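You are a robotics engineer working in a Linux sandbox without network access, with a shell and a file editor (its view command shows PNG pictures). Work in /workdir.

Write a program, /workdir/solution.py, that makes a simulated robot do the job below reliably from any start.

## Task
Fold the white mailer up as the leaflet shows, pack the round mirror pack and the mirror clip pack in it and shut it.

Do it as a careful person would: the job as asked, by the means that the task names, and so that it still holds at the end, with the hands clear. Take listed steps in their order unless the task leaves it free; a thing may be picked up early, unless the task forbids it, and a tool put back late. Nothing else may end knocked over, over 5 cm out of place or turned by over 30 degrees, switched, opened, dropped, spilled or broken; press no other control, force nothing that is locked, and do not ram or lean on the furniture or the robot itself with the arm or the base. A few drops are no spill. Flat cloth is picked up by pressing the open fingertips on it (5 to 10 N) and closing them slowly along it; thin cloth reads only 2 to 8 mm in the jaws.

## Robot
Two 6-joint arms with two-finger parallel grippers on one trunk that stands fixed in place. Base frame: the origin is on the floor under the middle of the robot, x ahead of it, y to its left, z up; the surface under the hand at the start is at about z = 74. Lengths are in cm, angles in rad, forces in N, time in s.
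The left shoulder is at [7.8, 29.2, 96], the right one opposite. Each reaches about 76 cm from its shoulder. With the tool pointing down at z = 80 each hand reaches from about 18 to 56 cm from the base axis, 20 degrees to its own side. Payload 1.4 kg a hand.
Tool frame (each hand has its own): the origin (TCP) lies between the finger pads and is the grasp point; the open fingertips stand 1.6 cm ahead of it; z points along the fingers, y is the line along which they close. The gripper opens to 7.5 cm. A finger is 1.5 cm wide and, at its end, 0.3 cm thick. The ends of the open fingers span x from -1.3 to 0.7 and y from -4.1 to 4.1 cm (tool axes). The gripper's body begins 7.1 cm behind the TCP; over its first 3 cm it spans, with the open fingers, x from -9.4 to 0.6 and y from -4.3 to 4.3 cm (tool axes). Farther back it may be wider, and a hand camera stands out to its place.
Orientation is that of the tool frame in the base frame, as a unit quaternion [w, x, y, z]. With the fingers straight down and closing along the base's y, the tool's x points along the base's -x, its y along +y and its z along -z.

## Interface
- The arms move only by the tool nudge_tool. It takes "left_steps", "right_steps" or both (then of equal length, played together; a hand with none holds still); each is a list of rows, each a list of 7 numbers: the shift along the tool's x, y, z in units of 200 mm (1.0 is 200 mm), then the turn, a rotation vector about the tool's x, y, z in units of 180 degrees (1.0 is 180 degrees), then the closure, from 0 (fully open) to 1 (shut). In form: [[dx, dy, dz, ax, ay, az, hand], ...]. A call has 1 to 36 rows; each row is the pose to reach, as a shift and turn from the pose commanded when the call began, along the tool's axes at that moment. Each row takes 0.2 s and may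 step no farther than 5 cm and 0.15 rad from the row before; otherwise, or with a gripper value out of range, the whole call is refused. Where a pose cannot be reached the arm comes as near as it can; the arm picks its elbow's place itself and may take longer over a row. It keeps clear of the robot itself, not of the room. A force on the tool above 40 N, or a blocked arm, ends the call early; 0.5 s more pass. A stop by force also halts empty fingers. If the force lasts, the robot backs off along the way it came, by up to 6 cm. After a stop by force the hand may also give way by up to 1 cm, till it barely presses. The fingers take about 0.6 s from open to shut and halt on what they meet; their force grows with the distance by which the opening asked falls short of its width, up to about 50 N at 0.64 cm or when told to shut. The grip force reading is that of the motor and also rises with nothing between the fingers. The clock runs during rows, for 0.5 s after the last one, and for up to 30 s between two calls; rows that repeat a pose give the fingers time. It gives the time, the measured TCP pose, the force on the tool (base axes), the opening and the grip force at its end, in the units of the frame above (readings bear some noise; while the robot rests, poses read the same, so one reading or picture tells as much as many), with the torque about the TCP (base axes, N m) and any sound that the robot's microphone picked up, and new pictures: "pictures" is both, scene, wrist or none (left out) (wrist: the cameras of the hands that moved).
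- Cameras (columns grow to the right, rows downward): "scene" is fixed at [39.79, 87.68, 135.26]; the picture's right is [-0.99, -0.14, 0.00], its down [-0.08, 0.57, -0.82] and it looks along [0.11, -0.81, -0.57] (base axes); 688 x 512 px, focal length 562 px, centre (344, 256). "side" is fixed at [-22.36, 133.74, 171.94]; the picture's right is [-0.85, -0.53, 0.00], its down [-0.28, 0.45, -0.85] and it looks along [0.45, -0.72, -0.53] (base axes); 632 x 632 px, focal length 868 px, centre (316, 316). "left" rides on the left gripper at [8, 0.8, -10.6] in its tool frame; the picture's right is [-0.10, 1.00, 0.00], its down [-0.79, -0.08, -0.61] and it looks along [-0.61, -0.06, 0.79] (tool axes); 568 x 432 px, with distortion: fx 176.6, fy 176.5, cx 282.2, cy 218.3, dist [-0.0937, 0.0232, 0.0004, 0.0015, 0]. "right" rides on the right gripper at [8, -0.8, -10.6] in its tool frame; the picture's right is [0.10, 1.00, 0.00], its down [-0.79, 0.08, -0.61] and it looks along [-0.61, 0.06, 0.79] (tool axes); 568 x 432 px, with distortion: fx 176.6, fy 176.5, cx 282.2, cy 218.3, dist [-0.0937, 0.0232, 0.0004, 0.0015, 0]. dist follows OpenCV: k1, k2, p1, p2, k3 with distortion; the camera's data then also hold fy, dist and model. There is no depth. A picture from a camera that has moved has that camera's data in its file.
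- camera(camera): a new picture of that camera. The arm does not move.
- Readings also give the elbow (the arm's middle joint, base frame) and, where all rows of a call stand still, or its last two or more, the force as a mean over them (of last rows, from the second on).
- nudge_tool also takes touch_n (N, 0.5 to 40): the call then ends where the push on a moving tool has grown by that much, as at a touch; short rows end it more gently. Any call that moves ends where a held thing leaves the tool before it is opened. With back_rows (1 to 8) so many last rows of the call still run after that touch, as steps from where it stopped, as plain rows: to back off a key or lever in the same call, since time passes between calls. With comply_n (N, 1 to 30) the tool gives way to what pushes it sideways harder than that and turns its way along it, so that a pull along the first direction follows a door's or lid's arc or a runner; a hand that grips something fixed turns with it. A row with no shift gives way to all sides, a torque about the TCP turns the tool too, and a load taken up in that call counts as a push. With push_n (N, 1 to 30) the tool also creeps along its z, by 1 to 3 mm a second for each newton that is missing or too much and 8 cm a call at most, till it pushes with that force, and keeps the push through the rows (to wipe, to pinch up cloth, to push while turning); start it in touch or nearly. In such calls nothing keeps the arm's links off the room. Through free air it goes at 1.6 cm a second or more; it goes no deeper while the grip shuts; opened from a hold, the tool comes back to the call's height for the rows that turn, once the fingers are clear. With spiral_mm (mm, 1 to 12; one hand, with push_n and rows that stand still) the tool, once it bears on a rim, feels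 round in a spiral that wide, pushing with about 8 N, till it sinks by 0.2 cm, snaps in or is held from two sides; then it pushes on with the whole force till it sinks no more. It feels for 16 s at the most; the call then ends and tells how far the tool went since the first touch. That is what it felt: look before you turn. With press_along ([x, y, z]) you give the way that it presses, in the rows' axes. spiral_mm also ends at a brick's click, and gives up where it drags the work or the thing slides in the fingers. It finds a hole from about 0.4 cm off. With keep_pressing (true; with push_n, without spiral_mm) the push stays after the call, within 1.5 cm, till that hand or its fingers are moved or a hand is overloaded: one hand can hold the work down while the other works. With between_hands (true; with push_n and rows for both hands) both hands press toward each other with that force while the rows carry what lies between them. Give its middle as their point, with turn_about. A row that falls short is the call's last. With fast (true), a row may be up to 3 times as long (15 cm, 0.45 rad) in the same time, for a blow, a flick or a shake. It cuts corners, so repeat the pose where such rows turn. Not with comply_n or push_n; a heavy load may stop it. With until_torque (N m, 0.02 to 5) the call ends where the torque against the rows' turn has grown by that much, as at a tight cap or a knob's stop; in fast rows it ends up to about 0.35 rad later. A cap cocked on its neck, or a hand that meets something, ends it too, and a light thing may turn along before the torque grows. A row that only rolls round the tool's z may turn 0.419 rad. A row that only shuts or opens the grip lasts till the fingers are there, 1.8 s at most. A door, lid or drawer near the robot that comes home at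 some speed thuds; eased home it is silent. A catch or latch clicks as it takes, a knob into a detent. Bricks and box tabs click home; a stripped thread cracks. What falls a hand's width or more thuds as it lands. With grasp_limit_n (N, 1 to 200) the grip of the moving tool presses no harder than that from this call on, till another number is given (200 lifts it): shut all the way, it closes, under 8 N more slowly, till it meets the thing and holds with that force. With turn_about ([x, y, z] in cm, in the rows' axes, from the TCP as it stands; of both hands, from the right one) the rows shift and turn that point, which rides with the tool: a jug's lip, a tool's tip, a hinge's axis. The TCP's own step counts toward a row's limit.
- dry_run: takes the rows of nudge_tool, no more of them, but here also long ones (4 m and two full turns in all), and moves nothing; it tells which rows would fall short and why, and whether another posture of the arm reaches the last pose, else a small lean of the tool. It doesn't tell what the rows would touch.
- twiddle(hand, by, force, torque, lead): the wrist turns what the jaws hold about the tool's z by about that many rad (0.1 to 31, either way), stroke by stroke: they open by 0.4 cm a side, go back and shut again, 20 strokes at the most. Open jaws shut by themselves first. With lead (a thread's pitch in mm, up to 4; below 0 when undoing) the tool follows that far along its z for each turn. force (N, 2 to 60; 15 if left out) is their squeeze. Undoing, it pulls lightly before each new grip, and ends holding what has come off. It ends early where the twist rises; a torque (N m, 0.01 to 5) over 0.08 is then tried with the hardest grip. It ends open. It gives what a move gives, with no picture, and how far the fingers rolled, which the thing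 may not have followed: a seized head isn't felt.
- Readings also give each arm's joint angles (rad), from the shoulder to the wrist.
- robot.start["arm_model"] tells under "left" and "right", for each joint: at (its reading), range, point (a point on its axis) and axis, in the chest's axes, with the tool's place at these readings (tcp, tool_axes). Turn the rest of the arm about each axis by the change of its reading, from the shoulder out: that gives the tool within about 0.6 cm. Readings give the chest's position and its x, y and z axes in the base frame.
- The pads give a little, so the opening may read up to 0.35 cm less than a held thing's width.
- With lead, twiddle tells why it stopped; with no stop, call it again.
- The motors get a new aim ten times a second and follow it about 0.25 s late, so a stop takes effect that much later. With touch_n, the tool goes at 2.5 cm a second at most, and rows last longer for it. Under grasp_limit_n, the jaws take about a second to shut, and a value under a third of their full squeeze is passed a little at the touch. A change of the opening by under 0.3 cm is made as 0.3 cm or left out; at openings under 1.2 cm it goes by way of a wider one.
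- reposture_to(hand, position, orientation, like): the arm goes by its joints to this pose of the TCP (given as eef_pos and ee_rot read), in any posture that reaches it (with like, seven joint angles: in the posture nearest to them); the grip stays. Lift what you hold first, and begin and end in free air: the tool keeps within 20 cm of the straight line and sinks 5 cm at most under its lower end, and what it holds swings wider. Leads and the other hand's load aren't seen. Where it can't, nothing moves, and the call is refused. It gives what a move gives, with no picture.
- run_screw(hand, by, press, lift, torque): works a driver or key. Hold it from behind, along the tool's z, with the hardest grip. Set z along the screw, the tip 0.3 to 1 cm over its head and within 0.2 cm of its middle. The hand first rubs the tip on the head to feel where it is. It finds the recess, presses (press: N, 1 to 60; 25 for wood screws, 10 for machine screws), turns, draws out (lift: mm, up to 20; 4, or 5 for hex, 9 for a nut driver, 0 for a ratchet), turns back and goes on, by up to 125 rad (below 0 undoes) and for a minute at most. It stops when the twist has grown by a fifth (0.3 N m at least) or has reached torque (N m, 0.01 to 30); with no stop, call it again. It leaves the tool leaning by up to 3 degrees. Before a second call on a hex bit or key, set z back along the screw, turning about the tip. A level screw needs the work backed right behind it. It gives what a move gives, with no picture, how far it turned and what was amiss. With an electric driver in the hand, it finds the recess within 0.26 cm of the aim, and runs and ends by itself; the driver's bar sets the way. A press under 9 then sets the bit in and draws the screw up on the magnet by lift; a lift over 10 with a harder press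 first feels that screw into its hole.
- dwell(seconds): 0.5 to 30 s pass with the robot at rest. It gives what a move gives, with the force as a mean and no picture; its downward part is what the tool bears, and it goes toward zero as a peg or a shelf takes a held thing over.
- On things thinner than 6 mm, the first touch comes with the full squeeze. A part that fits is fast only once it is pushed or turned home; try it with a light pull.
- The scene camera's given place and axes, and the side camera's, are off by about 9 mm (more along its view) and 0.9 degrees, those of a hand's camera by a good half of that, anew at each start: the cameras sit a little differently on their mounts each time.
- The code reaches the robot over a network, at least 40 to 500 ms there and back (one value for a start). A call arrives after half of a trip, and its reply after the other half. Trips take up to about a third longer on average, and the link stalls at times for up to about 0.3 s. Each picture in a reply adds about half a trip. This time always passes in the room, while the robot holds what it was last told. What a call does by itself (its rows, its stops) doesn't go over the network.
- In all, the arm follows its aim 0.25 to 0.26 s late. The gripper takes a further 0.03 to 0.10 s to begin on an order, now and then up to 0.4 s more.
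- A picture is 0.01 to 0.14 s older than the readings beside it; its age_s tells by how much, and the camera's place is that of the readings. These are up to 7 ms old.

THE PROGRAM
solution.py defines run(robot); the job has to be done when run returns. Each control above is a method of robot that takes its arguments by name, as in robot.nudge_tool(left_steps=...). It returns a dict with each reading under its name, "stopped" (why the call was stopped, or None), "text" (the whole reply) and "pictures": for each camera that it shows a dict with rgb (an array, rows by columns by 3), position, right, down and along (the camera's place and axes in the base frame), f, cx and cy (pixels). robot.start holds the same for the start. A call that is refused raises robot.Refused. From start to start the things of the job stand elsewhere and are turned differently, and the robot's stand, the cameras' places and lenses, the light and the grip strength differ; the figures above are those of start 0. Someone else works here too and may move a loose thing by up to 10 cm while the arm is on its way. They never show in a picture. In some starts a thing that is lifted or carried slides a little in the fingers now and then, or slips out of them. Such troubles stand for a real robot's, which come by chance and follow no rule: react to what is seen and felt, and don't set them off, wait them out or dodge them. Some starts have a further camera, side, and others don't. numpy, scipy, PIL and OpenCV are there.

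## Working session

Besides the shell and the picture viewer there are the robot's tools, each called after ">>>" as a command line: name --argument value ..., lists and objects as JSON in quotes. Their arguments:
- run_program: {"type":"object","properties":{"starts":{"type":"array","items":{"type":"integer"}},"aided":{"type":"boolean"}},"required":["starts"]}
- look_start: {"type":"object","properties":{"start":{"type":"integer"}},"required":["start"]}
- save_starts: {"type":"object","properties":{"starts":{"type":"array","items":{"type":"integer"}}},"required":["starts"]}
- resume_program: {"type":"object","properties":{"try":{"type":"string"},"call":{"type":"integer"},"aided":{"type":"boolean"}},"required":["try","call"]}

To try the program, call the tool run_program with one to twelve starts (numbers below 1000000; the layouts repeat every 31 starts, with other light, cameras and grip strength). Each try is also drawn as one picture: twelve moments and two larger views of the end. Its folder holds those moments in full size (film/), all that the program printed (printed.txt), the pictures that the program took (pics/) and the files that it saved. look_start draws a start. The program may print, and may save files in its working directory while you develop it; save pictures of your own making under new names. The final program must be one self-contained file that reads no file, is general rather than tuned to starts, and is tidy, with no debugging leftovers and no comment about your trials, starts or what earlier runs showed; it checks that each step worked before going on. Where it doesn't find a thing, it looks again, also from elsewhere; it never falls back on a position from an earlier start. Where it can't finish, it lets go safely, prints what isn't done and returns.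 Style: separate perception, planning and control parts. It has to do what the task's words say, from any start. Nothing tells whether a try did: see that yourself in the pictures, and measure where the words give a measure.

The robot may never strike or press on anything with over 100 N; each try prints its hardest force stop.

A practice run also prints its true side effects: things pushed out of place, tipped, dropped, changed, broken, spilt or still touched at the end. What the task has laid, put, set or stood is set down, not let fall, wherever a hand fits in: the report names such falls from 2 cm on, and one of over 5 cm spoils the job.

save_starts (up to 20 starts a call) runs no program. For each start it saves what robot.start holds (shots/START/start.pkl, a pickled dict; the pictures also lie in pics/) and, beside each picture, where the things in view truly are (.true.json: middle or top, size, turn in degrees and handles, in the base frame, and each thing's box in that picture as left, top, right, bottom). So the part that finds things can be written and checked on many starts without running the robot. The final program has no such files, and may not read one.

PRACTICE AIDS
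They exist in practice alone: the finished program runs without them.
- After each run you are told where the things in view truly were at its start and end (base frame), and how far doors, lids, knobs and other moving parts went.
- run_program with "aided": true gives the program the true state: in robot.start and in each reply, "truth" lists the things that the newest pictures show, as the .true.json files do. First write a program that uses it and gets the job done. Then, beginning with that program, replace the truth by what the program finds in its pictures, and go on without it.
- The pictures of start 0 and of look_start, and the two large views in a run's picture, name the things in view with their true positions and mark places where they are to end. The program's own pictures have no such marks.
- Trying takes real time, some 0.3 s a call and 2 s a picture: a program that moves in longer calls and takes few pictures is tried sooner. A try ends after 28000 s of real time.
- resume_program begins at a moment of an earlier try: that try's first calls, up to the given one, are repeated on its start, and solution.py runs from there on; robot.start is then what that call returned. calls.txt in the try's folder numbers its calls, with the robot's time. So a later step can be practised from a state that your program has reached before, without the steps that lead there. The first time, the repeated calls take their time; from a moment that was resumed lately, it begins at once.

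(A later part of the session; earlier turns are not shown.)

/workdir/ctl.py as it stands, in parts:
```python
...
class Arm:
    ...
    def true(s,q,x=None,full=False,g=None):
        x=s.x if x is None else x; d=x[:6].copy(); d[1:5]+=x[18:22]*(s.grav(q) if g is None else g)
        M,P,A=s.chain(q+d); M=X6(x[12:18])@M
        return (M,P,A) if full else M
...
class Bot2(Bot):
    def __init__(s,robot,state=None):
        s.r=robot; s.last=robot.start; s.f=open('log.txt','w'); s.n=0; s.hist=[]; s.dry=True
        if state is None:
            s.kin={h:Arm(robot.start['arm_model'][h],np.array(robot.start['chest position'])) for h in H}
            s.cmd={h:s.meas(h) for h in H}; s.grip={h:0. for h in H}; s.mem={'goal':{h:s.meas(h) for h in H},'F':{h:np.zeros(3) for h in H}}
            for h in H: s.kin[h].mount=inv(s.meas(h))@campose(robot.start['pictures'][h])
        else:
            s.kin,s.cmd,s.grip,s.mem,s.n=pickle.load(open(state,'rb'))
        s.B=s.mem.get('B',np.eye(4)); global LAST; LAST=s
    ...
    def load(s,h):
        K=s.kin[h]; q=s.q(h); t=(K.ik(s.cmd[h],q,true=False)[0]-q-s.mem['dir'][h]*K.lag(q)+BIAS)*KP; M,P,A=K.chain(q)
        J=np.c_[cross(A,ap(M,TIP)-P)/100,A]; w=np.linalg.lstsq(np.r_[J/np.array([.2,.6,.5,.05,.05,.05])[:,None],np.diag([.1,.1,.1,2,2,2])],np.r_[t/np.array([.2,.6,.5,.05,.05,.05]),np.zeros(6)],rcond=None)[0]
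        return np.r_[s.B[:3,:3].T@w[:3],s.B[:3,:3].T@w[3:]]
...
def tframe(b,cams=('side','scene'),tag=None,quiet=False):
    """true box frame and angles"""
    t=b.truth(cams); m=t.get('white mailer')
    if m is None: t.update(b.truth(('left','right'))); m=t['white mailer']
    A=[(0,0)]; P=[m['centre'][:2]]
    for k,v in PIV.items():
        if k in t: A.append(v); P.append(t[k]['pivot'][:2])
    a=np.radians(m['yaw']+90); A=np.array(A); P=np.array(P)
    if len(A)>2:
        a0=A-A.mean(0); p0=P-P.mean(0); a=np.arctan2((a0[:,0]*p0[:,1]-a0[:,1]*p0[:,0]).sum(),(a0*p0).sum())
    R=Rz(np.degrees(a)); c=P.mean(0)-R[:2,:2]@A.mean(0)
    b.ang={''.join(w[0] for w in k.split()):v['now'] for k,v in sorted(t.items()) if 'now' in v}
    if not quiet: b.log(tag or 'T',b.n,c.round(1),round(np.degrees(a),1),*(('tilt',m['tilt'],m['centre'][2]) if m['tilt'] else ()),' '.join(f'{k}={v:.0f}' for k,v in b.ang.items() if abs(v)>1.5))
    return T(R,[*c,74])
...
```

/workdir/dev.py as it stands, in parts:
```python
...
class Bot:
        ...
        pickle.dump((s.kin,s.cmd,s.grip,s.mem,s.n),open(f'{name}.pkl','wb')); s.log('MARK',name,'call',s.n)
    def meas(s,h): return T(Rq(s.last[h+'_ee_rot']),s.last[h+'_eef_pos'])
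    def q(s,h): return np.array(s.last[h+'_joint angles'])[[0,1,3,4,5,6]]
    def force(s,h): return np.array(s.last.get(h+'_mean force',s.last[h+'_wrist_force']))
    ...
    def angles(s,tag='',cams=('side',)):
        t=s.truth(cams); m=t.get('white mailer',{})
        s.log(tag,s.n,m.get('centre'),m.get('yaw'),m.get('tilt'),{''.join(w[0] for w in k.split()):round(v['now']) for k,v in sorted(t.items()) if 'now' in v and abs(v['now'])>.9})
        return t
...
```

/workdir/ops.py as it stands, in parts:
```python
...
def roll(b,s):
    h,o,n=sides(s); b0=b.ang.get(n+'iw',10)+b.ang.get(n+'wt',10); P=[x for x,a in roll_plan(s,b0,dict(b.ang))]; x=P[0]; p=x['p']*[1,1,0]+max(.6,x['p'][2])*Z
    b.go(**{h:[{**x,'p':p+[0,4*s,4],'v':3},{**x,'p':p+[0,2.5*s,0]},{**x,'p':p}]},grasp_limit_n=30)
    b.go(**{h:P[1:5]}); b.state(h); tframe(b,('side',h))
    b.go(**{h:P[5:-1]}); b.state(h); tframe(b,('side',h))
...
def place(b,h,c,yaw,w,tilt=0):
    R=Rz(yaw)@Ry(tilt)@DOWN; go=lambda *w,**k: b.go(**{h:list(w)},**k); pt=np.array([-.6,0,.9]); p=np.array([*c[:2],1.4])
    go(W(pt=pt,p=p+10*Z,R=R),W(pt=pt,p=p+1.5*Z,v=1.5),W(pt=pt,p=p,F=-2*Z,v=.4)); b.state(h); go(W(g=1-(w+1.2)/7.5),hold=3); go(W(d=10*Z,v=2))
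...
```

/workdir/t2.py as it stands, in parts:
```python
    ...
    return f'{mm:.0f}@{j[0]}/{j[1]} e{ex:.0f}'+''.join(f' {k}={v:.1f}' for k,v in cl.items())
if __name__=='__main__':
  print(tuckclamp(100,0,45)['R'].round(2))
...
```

View /workdir/v/m.png

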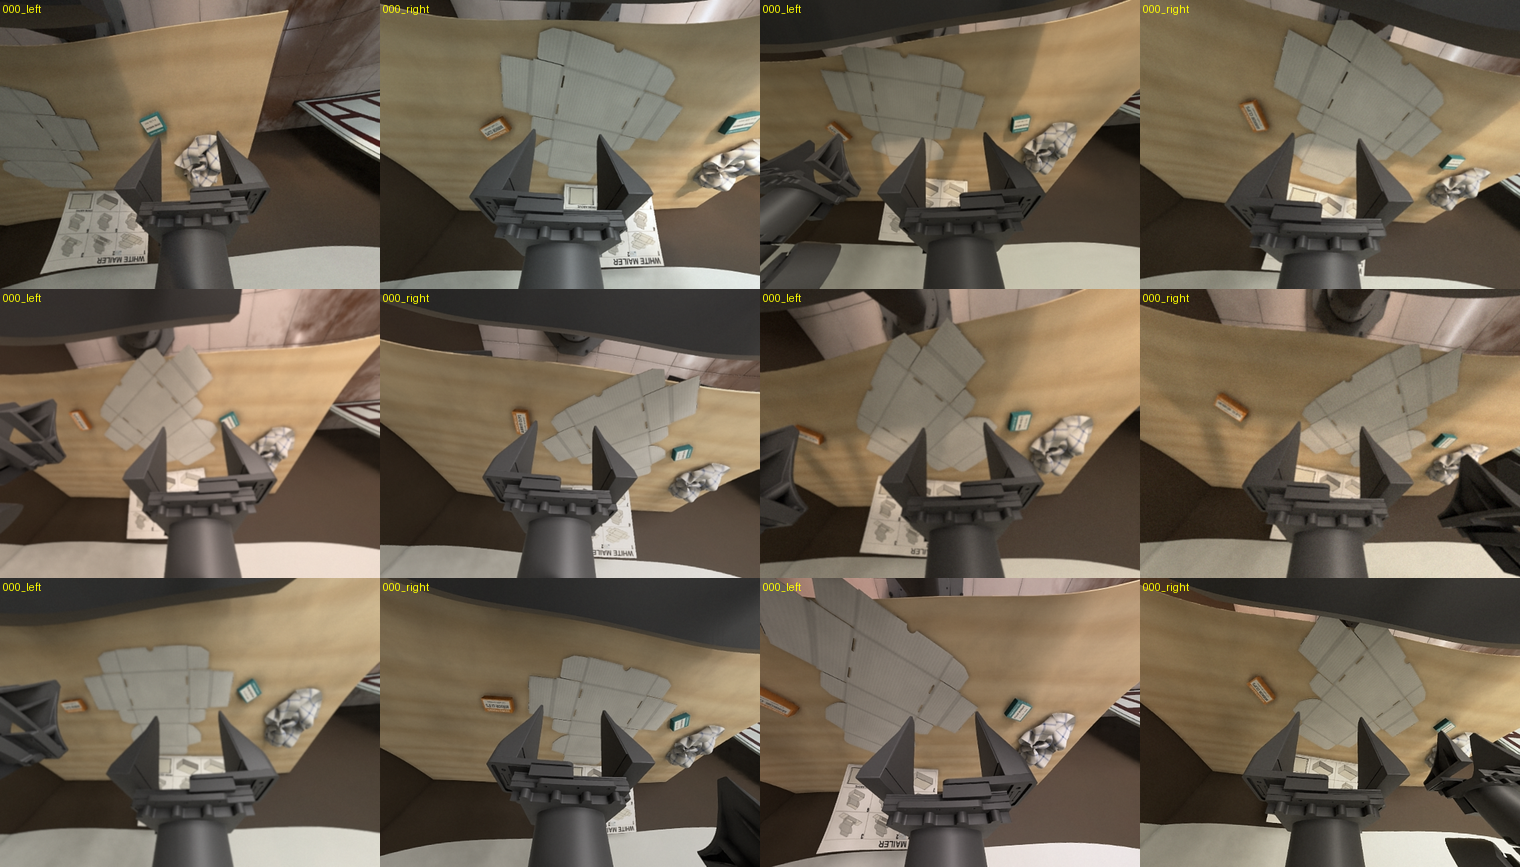

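```bash
mkdir -p /workdir/src; cd /workdir/src; cat > 1_models.py <<'E'
"""Folds a mailer from its flat blank, packs the two mirror packs in it and shuts it.

Lengths are in cm, forces in N, torques in N m and angles in degrees (arm joints in rad).
The mailer's frame has its origin on the table under the middle of its floor, x toward the lid,
y to the left and z up. The parts of this file: geometry, models, perception, planning, control
and the job itself.
"""
from collections import namedtuple
from dataclasses import dataclass, field, replace

import cv2
import numpy as np
from scipy.ndimage import map_coordinates
from scipy.optimize import least_squares
from scipy.spatial.transform import Rotation


class Trouble(Exception):
    """A motion was cut short or could not be made; the step may be tried again."""


class GiveUp(Exception):
    """The job cannot be finished."""


# ======================================================================================
# Geometry
# ======================================================================================

EX, EY, UP = np.eye(3)
ZERO = np.zeros(3)
HANDS = ('left', 'right')
SIGN = {'left': 1, 'right': -1}
OTHER = {'left': 'right', 'right': 'left'}


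def vec(*values):
    return np.array(values, float)


def cross(a, b):
    return np.stack([a[..., 1] * b[..., 2] - a[..., 2] * b[..., 1],
                     a[..., 2] * b[..., 0] - a[..., 0] * b[..., 2],
                     a[..., 0] * b[..., 1] - a[..., 1] * b[..., 0]], -1)


def from_rotvec(v):
    return cv2.Rodrigues(np.asarray(v, float))[0]


def to_rotvec(R):
    return Rotation.from_matrix(R).as_rotvec()


def turn(axis, degrees):
    return from_rotvec(np.radians(degrees) * axis)


def pose(R=np.eye(3), p=ZERO):
    M = np.eye(4)
    M[:3, :3], M[:3, 3] = R, p
    return M


def inverse(M):
    return pose(M[:3, :3].T, -M[:3, :3].T @ M[:3, 3])


def apply(M, points):
    return np.asarray(points, float) @ M[:3, :3].T + M[:3, 3]


def twist(x):
    """The pose given by a rotation vector and a shift."""
    return pose(from_rotvec(x[:3]), x[3:6])


def planar(x, y, heading, z=0.0):
    return pose(turn(UP, heading), (x, y, z))


def heading_of(M):
    return np.degrees(np.arctan2(M[1, 0], M[0, 0]))


def wrap(degrees, period=360):
    return (degrees + period / 2) % period - period / 2


def placing(point, p, R):
    """The pose with orientation R that brings its own `point` to p."""
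    return pose(R, np.asarray(p, float) - R @ np.asarray(point, float))


def between(A, B, share, point):
    """The pose part way from A to B; `point` moves on a straight line."""
    R = A[:3, :3] @ from_rotvec(share * to_rotvec(A[:3, :3].T @ B[:3, :3]))
    return placing(point, (1 - share) * apply(A, point) + share * apply(B, point), R)


def gap(A, B):
    """Distance (cm) and angle (rad) between two poses."""
    return np.linalg.norm(A[:3, 3] - B[:3, 3]), np.linalg.norm(to_rotvec(A[:3, :3].T @ B[:3, :3]))


# ======================================================================================
# Models: the mailer, the packs, the gripper and the arm
# ======================================================================================

CARD = 0.3                      # thickness of the board
HALF_DEPTH = 6.65               # floor: middle to the front and back creases
HALF_WIDTH = 10.83              # floor: middle to the side creases
WALL = 6.65                     # height of a wall's panel
LID_CREASE, TUCK_CREASE, TUCK_END = 13.37, 26.32, 32.5
WING_CREASE, WING_END = 9.72, 15.35
EAR_CREASE = 10.5
TOP_CREASE, INNER_CREASE, INNER_END = 17.53, 18.21, 24.65

Panel = namedtuple('Panel', 'parent hinge axis outline')


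def lay_out_blank():
    """The panels as they lie in the flat blank. Every crease stands at 90 in the shut box."""
    def both_sides(half):
        return half + [(x, -y) for x, y in reversed(half)]

    panels = {
        'floor': (None, (0, 0), EY, both_sides([(HALF_DEPTH, HALF_WIDTH), (-HALF_DEPTH, HALF_WIDTH)])),
        'front': ('floor', (-HALF_DEPTH, 0), EY,
                  both_sides([(-HALF_DEPTH, EAR_CREASE), (-HALF_DEPTH - WALL, EAR_CREASE)])),
        'back': ('floor', (HALF_DEPTH, 0), -EY, both_sides([(LID_CREASE, EAR_CREASE), (HALF_DEPTH, EAR_CREASE)])),
        'lid': ('back', (LID_CREASE, 0), -EY, both_sides([(TUCK_CREASE, WING_CREASE), (LID_CREASE, WING_CREASE)])),
        'tuck': ('lid', (TUCK_CREASE, 0), -EY,
                 both_sides([(TUCK_END, 7), (31.8, 8.4), (30.4, 9.1), (TUCK_CREASE, 9.1)]))}
    ear = [(6.95, EAR_CREASE), (13.05, EAR_CREASE), (12.85, 14.2), (11.5, 16.65), (7.4, 16.65), (6.95, 16.3)]
    wing = [(13.75, WING_CREASE), (25.75, WING_CREASE), (23.7, WING_END), (19, WING_END), (17, 14.1),
            (15.2, 12.6), (14.2, 11.3)]
    outer = [(-6.75, HALF_WIDTH), (6.75, HALF_WIDTH), (6.75, TOP_CREASE), (-6.75, TOP_CREASE)]
    top = [(-6.35, TOP_CREASE), (6.35, TOP_CREASE), (6.35, INNER_CREASE), (-6.35, INNER_CREASE)]
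    inner = [(-6.35, INNER_CREASE), (6.35, INNER_CREASE), (6.1, INNER_END), (-6.1, INNER_END)]
    for side, s in SIGN.items():
        for name, parent, crease, outline in (
                ('front ear', 'front', EAR_CREASE, [(-x, y) for x, y in reversed(ear)]),
                ('back ear', 'back', EAR_CREASE, ear), ('wing', 'lid', WING_CREASE, wing),
                ('outer', 'floor', HALF_WIDTH, outer), ('top', f'{side} outer', TOP_CREASE, top),
                ('inner', f'{side} top', INNER_CREASE, inner)):
            panels[f'{side} {name}'] = (parent, (0, s * crease), s * EX, [(x, s * y) for x, y in outline][::s])
    return {name: Panel(parent, vec(*hinge, CARD / 2), axis, np.array(outline, float))
            for name, (parent, hinge, axis, outline) in panels.items()}


PANELS = lay_out_blank()
CREASES = [name for name in PANELS if name != 'floor']


def panel_frames(angles):
    """For each panel, the map from its place in the flat blank to its place when folded."""
    frames = {'floor': np.eye(4)}
    for name in CREASES:
        panel = PANELS[name]
        R = turn(panel.axis, angles.get(name, 0))
        frames[name] = frames[panel.parent] @ pose(R, panel.hinge - R @ panel.hinge)
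    return frames


def carried_by(name):
    """A panel and all that hang on it."""
    return [name] + [n for child in CREASES if PANELS[child].parent == name for n in carried_by(child)]


def within(name, points, margin=0.0):
    """Which points of the blank's plane lie in a panel's (convex) outline."""
    corners = PANELS[name].outline
    along = np.roll(corners, -1, 0) - corners
    outward = np.c_[along[:, 1], -along[:, 0]] / np.linalg.norm(along, axis=1)[:, None]
    return (points[..., :2] @ outward.T < (corners * outward).sum(1) + margin).all(-1)


@dataclass
class Mailer:
    frame: np.ndarray
    angles: dict = field(default_factory=lambda: dict.fromkeys(CREASES, 0.0))

    def __getitem__(self, crease):
        return self.angles[crease]

    def folded(self, changes):
        return Mailer(self.frame, {**self.angles, **changes})

    def shifted(self, x, y, heading):
        return Mailer(self.frame @ planar(x, y, heading), self.angles)


Pack = namedtuple('Pack', 'name size colour hand')
PACKS = (Pack('round mirror pack', (5.8, 5.8, 2.1), 'teal', 'left'),
         Pack('mirror clip pack', (8.4, 4.4, 2.0), 'orange', 'right'))

SPAN = 7.5                       # widest opening of the jaws
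TIP = vec(-0.3, 0, 1.6)          # middle of the fingertips in the tool frame
DOWN = np.diag([-1.0, 1.0, -1.0])


def block(near, far, counts):
    """Points that fill the solid between two rectangles, each given as (x0, x1, y0, y1, z)."""
    return np.array([(x, y, c[4]) for c in np.linspace(near, far, counts[2])
                     for x in np.linspace(c[0], c[1], counts[0]) for y in np.linspace(c[2], c[3], counts[1])])


FINGER = block((-1.05, 0.45, 0, 0.3, 1.6), (-7, 0.7, 0, 2.6, -7.1), (7, 3, 18))
HOUSING = (block((-9.4, 0.8, -5.5, 5.5, -7.1), (-9.4, 0.8, -5.5, 5.5, -10.1), (4, 5, 2)),
           block((-7.8, -1, -3.4, 3.4, -10), (-7.8, -1, -3.4, 3.4, -24), (3, 3, 6)))
CAMERA_ARM = block((-2, 10.5, -2.2, 2.2, -10), (-2, 10.5, -2.2, 2.2, -13.5), (5, 2, 2))


def fingers(opening):
    """The finger on the tool's +y side and the one on its -y side."""
    finger = FINGER + opening / 2 * EY
    return finger, finger * (1, -1, 1)


class Arm:
    """Kinematics of one arm, with its calibration and the softness of its joints."""

    JOINTS = [0, 1, 3, 4, 5, 6]
    STIFFNESS = vec(80, 80, 80, 10, 10, 10)             # N m / rad
    DRIFT = vec(-0.0008, 0.0025, 0.003, 0, 0.001, 0)    # rad, where a joint rests off its aim
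    LINK_WEIGHTS = vec(1.2, 1.2, 0.8, 1.0) * 0.0981     # N m per cm of lever
    # Expected size of the errors: joint zeros, camera mount, arm base and sag under gravity.
    SPREAD = np.r_[[0.03] * 6, [0.008] * 3, [0.4] * 3, 0.002, 0.004, 0.004, [0.15] * 3, 0.002, 0.002, 0.008, 0.003]

    def __init__(self, model, chest, mount):
        self.home = np.array(model['at'])[self.JOINTS]
        self.low, self.high = np.array(model['range'])[self.JOINTS].T
        self.points = np.array(model['point'])[self.JOINTS] + chest
        axes = np.array(model['axis'])[self.JOINTS]
        self.axes = axes / np.linalg.norm(axes, axis=1)[:, None]
        self.tool = pose(Rotation.from_matrix(np.array(model['tool_axes']).T).as_matrix(), model['tcp'] + chest)
        self.mount = mount
        self.errors = np.zeros(len(self.SPREAD))

    def chain(self, q):
        """The tool's pose as the robot reads it, and a point and the axis of each joint."""
        R, p = np.eye(3), ZERO
        points, axes = np.empty((6, 3)), np.empty((6, 3))
        for i in range(6):
            points[i], axes[i] = R @ self.points[i] + p, R @ self.axes[i]
            R = R @ from_rotvec(self.axes[i] * (q[i] - self.home[i]))
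            p = points[i] - R @ self.points[i]
        return pose(R, p) @ self.tool, points, axes

    def gravity(self, q):
        M, P, A = self.chain(q)
        centres = np.array([(P[1] + P[2]) / 2, (P[2] + P[3]) / 2, P[4], apply(M, (-4.4, 0, -11))])
        return np.array([self.LINK_WEIGHTS[j - 1:] @ (cross(centres[j - 1:] - P[j], -UP) @ A[j])
                         for j in range(1, 5)])

    def true_chain(self, q, errors=None):
        """As chain, but where the tool really is."""
        errors = self.errors if errors is None else errors
        M, points, axes = self.chain(q + errors[:6] + np.r_[0, errors[18:] * self.gravity(q), 0])
        return twist(errors[12:18]) @ M, points, axes

    def camera(self, q, errors=None):
        errors = self.errors if errors is None else errors
        return self.true_chain(q, errors)[0] @ self.mount @ twist(errors[6:12])

    def solve(self, goal, q, true=True):
        """Joint angles near q that bring the tool to a pose, and the remaining error (about cm)."""
        weights, margin = vec(1, 1, 1, 20, 20, 20), 0.04 if true else 0.0
        for _ in range(30):
            M, points, axes = self.true_chain(q) if true else self.chain(q)
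            error = np.r_[goal[:3, 3] - M[:3, 3], to_rotvec(goal[:3, :3] @ M[:3, :3].T)] * weights
            if np.abs(error).max() < 0.004:
                break
            J = np.vstack([cross(axes, M[:3, 3] - points).T, axes.T]) * weights[:, None]
            step = np.linalg.solve(J.T @ J + 0.5 * np.eye(6), J.T @ error)
            blocked = ((q <= self.low + margin) & (step < 0)) | ((q >= self.high - margin) & (step > 0))
            if blocked.any():
                J[:, blocked] = 0
                step = np.linalg.solve(J.T @ J + 0.5 * np.eye(6), J.T @ error)
            step *= 0.4 / max(0.4, np.abs(step).max())
            q = np.clip(q + step, self.low + margin, self.high - margin)
        return q, np.linalg.norm(error)

    def friction_lag(self, q):
        """How far each joint trails its aim while it moves."""
        P = self.chain(q)[1]
        reach, forearm = np.linalg.norm((P[3] - P[1])[:2]), np.linalg.norm((P[3] - P[2])[:2])
        return vec(0.0068, 0.0075 + 0.0004 * reach, 0.002 + 0.0006 * forearm, 0.0145, 0.015, 0.013)

    def deflection(self, q, wrench):
        """How far the joints' aims must lead for the fingertips to exert a force and a torque."""
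        M, points, axes = self.chain(q)
        return (cross(axes, apply(M, TIP) - points) @ wrench[:3] / 100 + axes @ wrench[3:]) / self.STIFFNESS

    def solids(self, q, opening):
        """The arm as a list of convex clouds of points; the last one is the camera's arm."""
        M, joints, _ = self.true_chain(q)
        cube = block((-4, 4, -4, 4, -4), (-4, 4, -4, 4, 4), (2, 2, 2))
        links = [np.vstack([cube + p for p in np.linspace(joints[i], joints[i + 1], 4)]) for i in (1, 2, 3)]
        return links + [apply(M, part) for part in (*fingers(opening), *HOUSING, CAMERA_ARM)]
E
cat > 2_perception.py <<'E'


# ======================================================================================
# Perception
# ======================================================================================

def camera_pose(picture):
    axes = np.array([picture['right'], picture['down'], picture['along']]).T
    return pose(Rotation.from_matrix(axes).as_matrix(), picture['position'])


class View:
    """A hand camera's picture, where it was taken from, and which pixels the robot hides."""

    def __init__(self, picture, camera, solids):
        self.camera = camera
        self.focal, self.centre = vec(picture['f'], picture['fy']), vec(picture['cx'], picture['cy'])
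        self.distortion = picture['dist']
        red, green, blue = np.log(cv2.GaussianBlur(picture['rgb'].astype(np.float32), (0, 0), 0.7) + 3).transpose(2, 0, 1)
        self.warmth, self.redness, self.shade = red - blue, red - green, (red + green + blue) / 3
        self.shape = self.shade.shape
        hidden = np.zeros(self.shape, np.uint8)
        for solid in solids:
            uv, ahead = self.project(solid)
            if ahead.sum() > 2:
                cv2.fillConvexPoly(hidden, cv2.convexHull(uv[ahead].astype(np.int32)), 1)
        self.clear = cv2.dilate(hidden, np.ones((9, 9), np.uint8)) == 0
        # Wood is much warmer in colour than white card, in light and in shadow alike.
        lit = self.clear & (self.shade > np.percentile(self.shade[self.clear], 60) - 0.4)
        self.wood_warmth = np.median(self.warmth[lit & (self.warmth > np.percentile(self.warmth[lit], 92) - 0.22)])
        wood = lit & (np.abs(self.warmth - self.wood_warmth) < 0.08)
        self.wood_redness, self.wood_shade = np.median(self.redness[wood]), np.median(self.shade[wood])
        self.whiteness = np.clip((self.wood_warmth - 0.25 - self.warmth) / 0.12, -1, 1) * self.clear

    def project(self, points):
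        """Pixels of base-frame points, and which of them lie well in front of the camera."""
        local = (points - self.camera[:3, 3]) @ self.camera[:3, :3]
        depth = np.maximum(local[..., 2], 0.25 * np.linalg.norm(local[..., :2], axis=-1) + 1e-6)
        x, y = local[..., 0] / depth, local[..., 1] / depth
        k1, k2, p1, p2, k3 = self.distortion
        r = x * x + y * y
        radial = 1 + k1 * r + k2 * r * r + k3 * r ** 3
        bent = np.stack([x * radial + 2 * p1 * x * y + p2 * (r + 2 * x * x),
                         y * radial + p1 * (r + 2 * y * y) + 2 * p2 * x * y], -1)
        return bent * self.focal + self.centre, local[..., 2] >= depth

    def onto_plane(self, uv, z):
        """The point at height z that a pixel shows."""
        matrix = np.array([[self.focal[0], 0, self.centre[0]], [0, self.focal[1], self.centre[1]], [0, 0, 1]])
        x, y = cv2.undistortPoints(np.array([[uv]], float), matrix, np.array(self.distortion))[0, 0]
        ray = self.camera[:3, :3] @ vec(x, y, 1)
        return self.camera[:3, 3] + ray * (z - self.camera[2, 3]) / min(ray[2], -1e-3)

    @staticmethod
    def sample(image, uv):
        return map_coordinates(image, [uv[..., 1], uv[..., 0]], order=1, mode='nearest')

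    def shows(self, uv):
        column, row = np.round(np.moveaxis(uv, -1, 0)).astype(int)
        inside = (row > 1) & (row < self.shape[0] - 2) & (column > 1) & (column < self.shape[1] - 2)
        return inside & self.clear[row * inside, column * inside]


# ---- The table seen from above -------------------------------------------------------

CELL = 0.5
GRID_X, GRID_Y = np.meshgrid(np.arange(0, 100, CELL), np.arange(-75, 75, CELL), indexing='ij')
GRID = np.stack([GRID_X, GRID_Y], -1)


def from_above(view, table):
    """Maps over GRID: seen at all, whiteness, and bare wood."""
    uv, ahead = view.project(np.dstack([GRID, np.full(GRID_X.shape, table)]))
    seen = ahead & view.shows(uv) & (np.linalg.norm(GRID - view.camera[:2, 3], axis=-1) < 65)
    wood = ((np.abs(view.sample(view.warmth, uv) - view.wood_warmth) < 0.22)
            & (np.abs(view.sample(view.redness, uv) - view.wood_redness) < 0.1)
            & (view.sample(view.shade, uv) > view.wood_shade - 0.75))
    return seen, view.sample(view.whiteness, uv) * seen, wood & seen


def footprint(frame, points, margin=0.0):
    """Which table points (x, y) the flat blank covers."""
    local = (points - frame[:2, 3]) @ frame[:2, :2]
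    return np.any([within(name, local, margin) for name in PANELS], axis=0)


def find_blank(view, table):
    """The flat blank's frame, by matching its shape to the white parts of the table."""
    whiteness = from_above(view, table)[1][::2, ::2].astype(np.float32)
    reach = 38
    whiteness = cv2.copyMakeBorder(whiteness, *[reach] * 4, cv2.BORDER_CONSTANT, value=0)
    points = np.stack(np.meshgrid(*[np.arange(-reach, reach + 1.0)] * 2, indexing='ij'), -1)
    best = (-np.inf, None)
    for heading in range(-180, 180, 4):
        inside = footprint(planar(0, 0, heading), points, 0.2).astype(np.uint8)
        template = 2.0 * inside - cv2.dilate(inside, np.ones((9, 9), np.uint8))
        scores = cv2.matchTemplate(whiteness, template.astype(np.float32), cv2.TM_CCORR)
        i, j = np.unravel_index(scores.argmax(), scores.shape)
        if scores[i, j] > best[0]:
            best = (scores[i, j], planar(*GRID[2 * i, 2 * j], heading, table))
    return Mailer(best[1])


# ---- The mailer's edges in a picture ---------------------------------------------------

def sample_outlines():
    """Points along all outlines: panel index, place, outward normal, and whether it is a cut."""
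    rows = []
    for index, (name, panel) in enumerate(PANELS.items()):
        neighbours = [n for n in PANELS if n == panel.parent or PANELS[n].parent == name]
        for a, b in zip(panel.outline, np.roll(panel.outline, -1, 0)):
            length = np.linalg.norm(b - a)
            along = (b - a) / length
            outward = vec(along[1], -along[0])
            for step in np.arange(0.45, length - 0.4, 0.6):
                p = a + step * along
                in_thumb_notch = name == 'front' and p[0] < -13 and abs(p[1]) < 1.4
                on_tab = name.endswith('inner') and abs(p[1]) > 24.5 and 2 < abs(p[0]) < 5
                if not in_thumb_notch and not on_tab:
                    rows.append((index, *p, *outward, not any(within(n, p + 0.1 * outward) for n in neighbours)))
    rows = np.array(rows)
    flat = np.zeros(len(rows))
    return rows[:, 0].astype(int), np.c_[rows[:, 1:3], flat], np.c_[rows[:, 3:5], flat], rows[:, 5] > 0


RIM_PANEL, RIM_POINT, RIM_NORMAL, RIM_CUT = sample_outlines()
CARRIES = np.array([[name in carried_by(crease) for crease in CREASES] for name in PANELS])
SKYLINE, BROWN_CUT, STEP = range(3)     # card before the table, a cut that faces us, card before card
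Edges = namedtuple('Edges', 'panel point uv normal kind')


def world_frames(mailer):
    return mailer.frame @ np.array(list(panel_frames(mailer.angles).values()))


def first_hit(frames, eye, points, skip):
    """Where the rays from the eye to the points first meet a panel, as a share of their length."""
    nearest = np.full(len(points), np.inf)
    for index, name in enumerate(PANELS):
        to_panel = inverse(frames[index])
        origin, rays = apply(to_panel, eye), (points - eye) @ frames[index][:3, :3]
        share = (CARD / 2 - origin[2]) / np.where(np.abs(rays[:, 2]) < 1e-9, 1e-9, rays[:, 2])
        hit = (share > 0) & (skip != index) & within(name, origin + share[:, None] * rays, 0.1)
        nearest = np.where(hit, np.minimum(nearest, share), nearest)
    return nearest


def expected_edges(view, mailer, panels=None):
    """The edges that a view should show of the mailer."""
    chosen = np.ones(len(RIM_PANEL), bool) if panels is None else np.isin(
        RIM_PANEL, [list(PANELS).index(name) for name in panels])
    panel, cut = RIM_PANEL[chosen], RIM_CUT[chosen]
    frames, eye = world_frames(mailer), view.camera[:3, 3]
    R = frames[panel, :3, :3]
    middle = np.einsum('nij,nj->ni', R, RIM_POINT[chosen] + CARD / 2 * UP) + frames[panel, :3, 3]
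    outward, sight = np.einsum('nij,nj->ni', R, RIM_NORMAL[chosen]), eye - middle
    distance = np.linalg.norm(sight, axis=1)
    sight /= distance[:, None]
    squareness = (sight * R[:, :, 2]).sum(1)
    face = R[:, :, 2] * np.sign(squareness)[:, None]
    point = middle + CARD / 2 * face
    along = cross(face, outward)
    across = cross(along, sight) * np.sign((cross(along, sight) * outward).sum(1))[:, None]
    across /= np.linalg.norm(across, axis=1)[:, None] + 1e-9
    band = np.maximum((sight * outward).sum(1), 0) * CARD
    visible = first_hit(frames, eye, point - 0.15 * outward, panel) > 1 - 0.25 / distance
    beyond = first_hit(frames, eye, point + (band + 0.35)[:, None] * across, panel)
    kind = np.where(np.isinf(beyond), SKYLINE, np.where(cut & (band > 0.12), BROWN_CUT, STEP))
    point = np.where(((kind == SKYLINE) & (band > 0))[:, None], middle, point)
    uv, ahead = view.project(point)
    tangent = view.project(point + 0.05 * along)[0] - uv
    normal = np.c_[-tangent[:, 1], tangent[:, 0]] / (np.linalg.norm(tangent, axis=1)[:, None] + 1e-9)
    normal *= np.sign(((view.project(point + 0.05 * across)[0] - uv) * normal).sum(1))[:, None]
    distinct = (kind == SKYLINE) | (cut & ((kind == BROWN_CUT) | (beyond > 1 + 1.0 / distance)))
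    keep = (visible & ahead & distinct & (beyond > 1 - 0.6 / distance) & view.shows(uv)
            & (np.abs((along * sight).sum(1)) < 0.97) & ((np.abs(squareness) > 0.08) | (kind == SKYLINE)))
    return Edges(panel[keep], point[keep], uv[keep], normal[keep], kind[keep])


def edge_strength(view, edges, offsets):
    """How much like the expected edge the picture looks at offsets along each normal (1: quite)."""
    line = edges.uv[:, None] + offsets[None, :, None] * edges.normal[:, None]
    outside, inside = line + 1.5 * edges.normal[:, None], line - 1.5 * edges.normal[:, None]
    warmer = view.sample(view.warmth, outside) - view.sample(view.warmth, inside)
    lighter = view.sample(view.shade, outside) - view.sample(view.shade, inside)
    kind = edges.kind[:, None]
    strength = np.where(kind == SKYLINE, warmer / 0.25,
                        np.where(kind == BROWN_CUT, (warmer - 0.5 * lighter) / 0.3, np.abs(lighter) / 0.25))
    return strength * view.shows(line)


def match_edges(view, edges, reach):
    """The offset of the best edge within `reach` pixels of each expected one, and its strength."""
    offsets = np.arange(-reach - 0.5, reach + 0.6, 0.5)
    strength = edge_strength(view, edges, offsets)
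    peak = (strength[:, 1:-1] >= strength[:, :-2]) & (strength[:, 1:-1] >= strength[:, 2:])
    merit = np.minimum(strength[:, 1:-1], 1.2) * peak * (1 - 0.4 * (offsets[1:-1] / reach) ** 2)
    rows, best = np.arange(len(merit)), merit.argmax(1) + 1
    before, at, after = (strength[rows, best + k] for k in (-1, 0, 1))
    shift = np.clip(0.5 * (before - after) / np.minimum(before - 2 * at + after, -1e-6), -0.5, 0.5)
    return offsets[best] + 0.5 * shift, at * peak[rows, best - 1]


def refine(views, mailer, slack, reaches, camera_slack=(0.004, 0.12), place_slack=(3.0, 10.0)):
    """Fits the mailer's place, the creases in `slack` and the cameras' poses to the edges seen.

    The slacks are the expected errors. The views' cameras are corrected in place."""
    spread = np.r_[place_slack[0], place_slack[0], place_slack[1], [slack.get(c, 1e-3) for c in CREASES],
                   np.tile(np.repeat(camera_slack, 3), len(views))]
    first_camera, moved = 3 + len(CREASES), np.zeros(len(spread))
    for reach in reaches:
        frames = world_frames(mailer)[1:]
        hinges = np.array([apply(F, PANELS[c].hinge) for F, c in zip(frames, CREASES)])
        axes = np.array([F[:3, :3] @ PANELS[c].axis for F, c in zip(frames, CREASES)])
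        rows, misses = [], []
        for k, view in enumerate(views):
            edges = expected_edges(view, mailer)
            offset, strength = match_edges(view, edges, reach)
            slope = np.stack([((view.project(edges.point + 0.01 * e)[0] - edges.uv) * edges.normal).sum(1) / 0.01
                              for e in np.eye(3)], 1)
            J = np.zeros((len(slope), len(spread)))
            J[:, :2] = slope @ mailer.frame[:3, :2]
            J[:, 2] = np.radians(cross(edges.point - mailer.frame[:3, 3], slope)[:, 2])
            J[:, 3:first_camera] = np.radians(
                (cross(edges.point[:, None] - hinges, slope[:, None]) * axes).sum(2)) * CARRIES[edges.panel]
            J[:, first_camera + 6 * k:first_camera + 6 * k + 6] = -np.c_[
                cross(edges.point - view.camera[:3, 3], slope) @ view.camera[:3, :3], slope @ view.camera[:3, :3]]
            rows.append(J[strength > 0.45])
            misses.append(offset[strength > 0.45])
        J, miss, step = np.vstack(rows), np.concatenate(misses), np.zeros(len(spread))
        for scale in np.geomspace(reach, max(0.6, reach / 6), 6):
            weight = 1 / (1 + ((miss - J @ step) / scale) ** 2) ** 2 / 1.5 ** 2
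            step = np.linalg.solve(J.T @ (J * weight[:, None]) + np.diag(spread ** -2.0),
                                   J.T @ (weight * miss) - moved / spread ** 2)
        moved += step
        mailer = mailer.shifted(*step[:3]).folded({c: mailer[c] + d for c, d in zip(CREASES, step[3:])})
        for k, view in enumerate(views):
            view.camera = view.camera @ twist(step[first_camera + 6 * k:])
    return mailer


def support(views, mailer, panels=None):
    """How many of the expected edge points are found, and how many were expected."""
    found = expected = 0
    for view in views:
        edges = expected_edges(view, mailer, panels)
        offset, strength = match_edges(view, edges, 3)
        found += int(((strength > 0.45) & (np.abs(offset) < 1.5)).sum())
        expected += len(offset)
    return found, expected


def locate_camera(view, blank, reaches=(24, 16, 10, 6, 3, 3)):
    """Corrects a view's camera against the flat blank; tells whether that worked."""
    refine([view], blank, {}, reaches, camera_slack=(0.2, 6.0), place_slack=(1e-4, 1e-4))
    found, expected = support([view], blank)
    return found > 70 and found > 0.6 * expected


def calibrate(arms, sightings, blank):
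    """Fits the arms' errors and the blank's place to sightings (hand, joints, camera in the blank's frame)."""
    size = len(Arm.SPREAD)
    spread = np.r_[Arm.SPREAD, Arm.SPREAD, 5, 5, 15, 1]

    def split(x):
        return {'left': x[:size], 'right': x[size:2 * size]}, blank.frame @ planar(*x[2 * size:])

    def misfit(x):
        errors, frame = split(x * spread)
        off = [inverse(arms[hand].camera(q, errors[hand])) @ frame @ camera for hand, q, camera in sightings]
        return np.r_[np.ravel([np.r_[E[:3, 3] / 0.08, cv2.Rodrigues(E[:3, :3])[0][:, 0] / 0.005] for E in off]), x]

    fit = least_squares(misfit, np.zeros(len(spread)), loss='soft_l1', diff_step=None, max_nfev=40)
    errors, frame = split(fit.x * spread)
    for hand in HANDS:
        arms[hand].errors = errors[hand]
    return Mailer(frame), np.median(np.abs(fit.fun[:6 * len(sightings)]))
E
cat > ../build.sh <<'E'
#!/bin/bash
cd /workdir; cat src/[1-9]_*.py > mailer.py
E
chmod +x ../build.sh; ../build.sh; cd ..; cat > t.py <<'E'
from mailer import *
import pickle,json,glob,time
def start(s):
    st=pickle.load(open(f'shots/{s}/start.pkl','rb')); t={}
    for f in glob.glob(f'shots/{s}/pics/*.true.json'):
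        d=json.load(open(f)); d=d if isinstance(d,list) else d.get('things',d)
        for x in d: t[x['name']]=x
    def meas(h):
        w,x,y,z=st[h+'_ee_rot']; return pose(Rotation.from_quat([x,y,z,w]).as_matrix(),st[h+'_eef_pos'])
    arms={h:Arm(st['arm_model'][h],np.array(st['chest position']),inverse(meas(h))@camera_pose(st['pictures'][h])) for h in HANDS}
    q={h:np.array(st[h+'_joint angles'])[Arm.JOINTS] for h in HANDS}; so={h:arms[h].solids(q[h],7.5) for h in HANDS}
    return st,t,{h:View(st['pictures'][h],arms[h].camera(q[h]),so[h][:-1]+so[OTHER[h]]) for h in HANDS}
if __name__=='__main__':
  tops=[]
  for s in range(31):
    st,t,V=start(s); m=t['white mailer']; Tm=Mailer(planar(*m['centre'][:2],m['yaw']+90,74)); o=[]; acc=[]
    for h,v in V.items():
        t0=time.time(); b=find_blank(v,74); d=inverse(Tm.frame)@b.frame; ok=locate_camera(v,b); o.append('%5.1f %5.1f %4.0f %s %s w%.2f'%(*d[:2,3],heading_of(d),'ok' if ok else 'NO',support([v],b),v.wood_warmth))
        v.camera=Tm.frame@inverse(b.frame)@v.camera
        if ok: acc.append(from_above(v,74))
    print(s,' | '.join(o),round(time.time()-t0,1))
    seen=np.any([a[0] for a in acc],0); wood=np.any([a[2] for a in acc],0); im=np.dstack([seen*120+wood*100,seen*120+wood*60,seen*120-wood*60]).astype(np.uint8)[::-1,::-1].copy()
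    cv2.putText(im,str(s),(2,12),0,.5,(255,255,0)); 
    for x in (20,40,60): im[199-2*x,::4]=255
    for y in (-40,0,40): im[::4,299-2*(y+75)]=255
    tops.append(im[30:])
  tops+=[tops[0]*0]*4; cv2.imwrite('v/m.png',np.vstack([np.hstack(tops[i:i+5]) for i in range(0,35,5)])[...,::-1])
E
python3 t.py
```

```text
0  -0.3   2.0   -2 ok (164, 205) w0.53 |  -0.3   2.0   -2 ok (186, 221) w0.55 0.5
1  -0.0   0.6    0 ok (205, 226) w0.40 |   0.4  -1.3    0 ok (173, 192) w0.44 0.4
2   2.4  -1.6    1 ok (156, 170) w0.46 |   0.0  -0.1    5 ok (197, 206) w0.36 0.5
3  -1.3  -0.9   -1 ok (187, 225) w0.38 |   1.8  -0.4    3 ok (137, 164) w0.44 0.5
4  -2.1   2.5   -4 ok (169, 189) w0.48 |  -1.3  -0.2    0 ok (192, 243) w0.58 0.5
5  -0.3   0.7   -0 ok (203, 238) w0.51 |   2.6   1.6   -4 ok (190, 198) w0.45 0.5
6  -6.2   1.3 -179 NO (34, 181) w0.40 |  -0.2  -3.3    1 ok (160, 184) w0.53 0.5
7   1.0  -0.8   -1 ok (154, 164) w0.38 |  -2.3  -3.7   -5 ok (183, 220) w0.42 0.5
8   0.5   1.1    1 ok (140, 140) w0.43 |  -0.1   0.3   -3 ok (181, 221) w0.55 0.4
9   3.4  -1.1   -3 ok (189, 207) w0.51 |   2.0   2.2   -3 ok (174, 232) w0.43 0.5
10  -1.2  -1.1    3 ok (188, 225) w0.47 |   1.6  -0.3    3 ok (168, 227) w0.45 0.5
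11  -0.2   1.2   -2 ok (196, 221) w0.45 |  -1.3  -1.4    2 ok (151, 161) w0.36 0.4
12  -0.1   1.0   -5 ok (169, 207) w0.48 |  -2.7  -4.9    7 ok (175, 178) w0.45 0.5
13   0.2   2.1   -1 ok (175, 199) w0.50 |  -3.9   2.0    3 ok (208, 241) w0.47 0.5
14   2.4  -2.0    6 ok (173, 186) w0.53 |  -2.3   1.7   -2 ok (191, 237) w0.54 0.5
15  -0.1  -0.3    1 ok (198, 218) w0.50 |   0.1   0.7   -3 ok (180, 208) w0.46 0.5
16   0.5   0.2    2 ok (174, 177) w0.40 |   1.2   1.0    2 ok (190, 210) w0.41 0.4
17   0.2   0.2    1 ok (157, 187) w0.42 |  -0.1  -4.3    1 ok (199, 233) w0.45 0.5
18   1.5   1.5    3 ok (178, 223) w0.35 |  -3.5   2.4    3 ok (178, 213) w0.36 0.5
19   1.1  -1.2    1 ok (204, 221) w0.53 |   3.8   1.2   -3 ok (148, 153) w0.44 0.5
20  -1.0   1.5    1 ok (175, 189) w0.30 |   0.3  -1.8   -7 ok (172, 198) w0.39 0.4
21  -1.0   3.6   -4 ok (209, 219) w0.36 |   2.6   3.4   -4 ok (184, 201) w0.39 0.5
22   1.4   0.1   -0 ok (191, 229) w0.41 |  -0.4  -3.0   -0 ok (169, 214) w0.42 0.5
23  -0.7  -0.2    1 ok (216, 220) w0.42 |  -0.1  -1.5    5 ok (166, 201) w0.40 0.5
24  -1.0  -0.7   -0 ok (207, 239) w0.46 |  -2.0   3.3   -0 ok (140, 145) w0.47 0.5
25   0.9  -1.1    3 ok (221, 222) w0.44 |  -3.2  -1.7    3 ok (129, 131) w0.41 0.5
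26  22.7  13.8 -162 NO (36, 183) w0.41 |   1.6  -0.2   -2 ok (171, 239) w0.48 0.5
27   1.8  -2.4   -6 ok (173, 191) w0.45 |   1.0   0.7   -2 ok (172, 198) w0.54 0.5
28  -3.7   1.4 -177 NO (95, 200) w0.44 |   0.5  -0.1    3 ok (170, 172) w0.47 0.5
29   7.5  16.3 -110 NO (38, 179) w0.46 |  -1.0  -3.3    2 ok (201, 220) w0.52 0.4
30  13.4   0.6   97 NO (43, 167) w0.41 |   1.8  -0.2    1 ok (187, 213) w0.50 0.5
```

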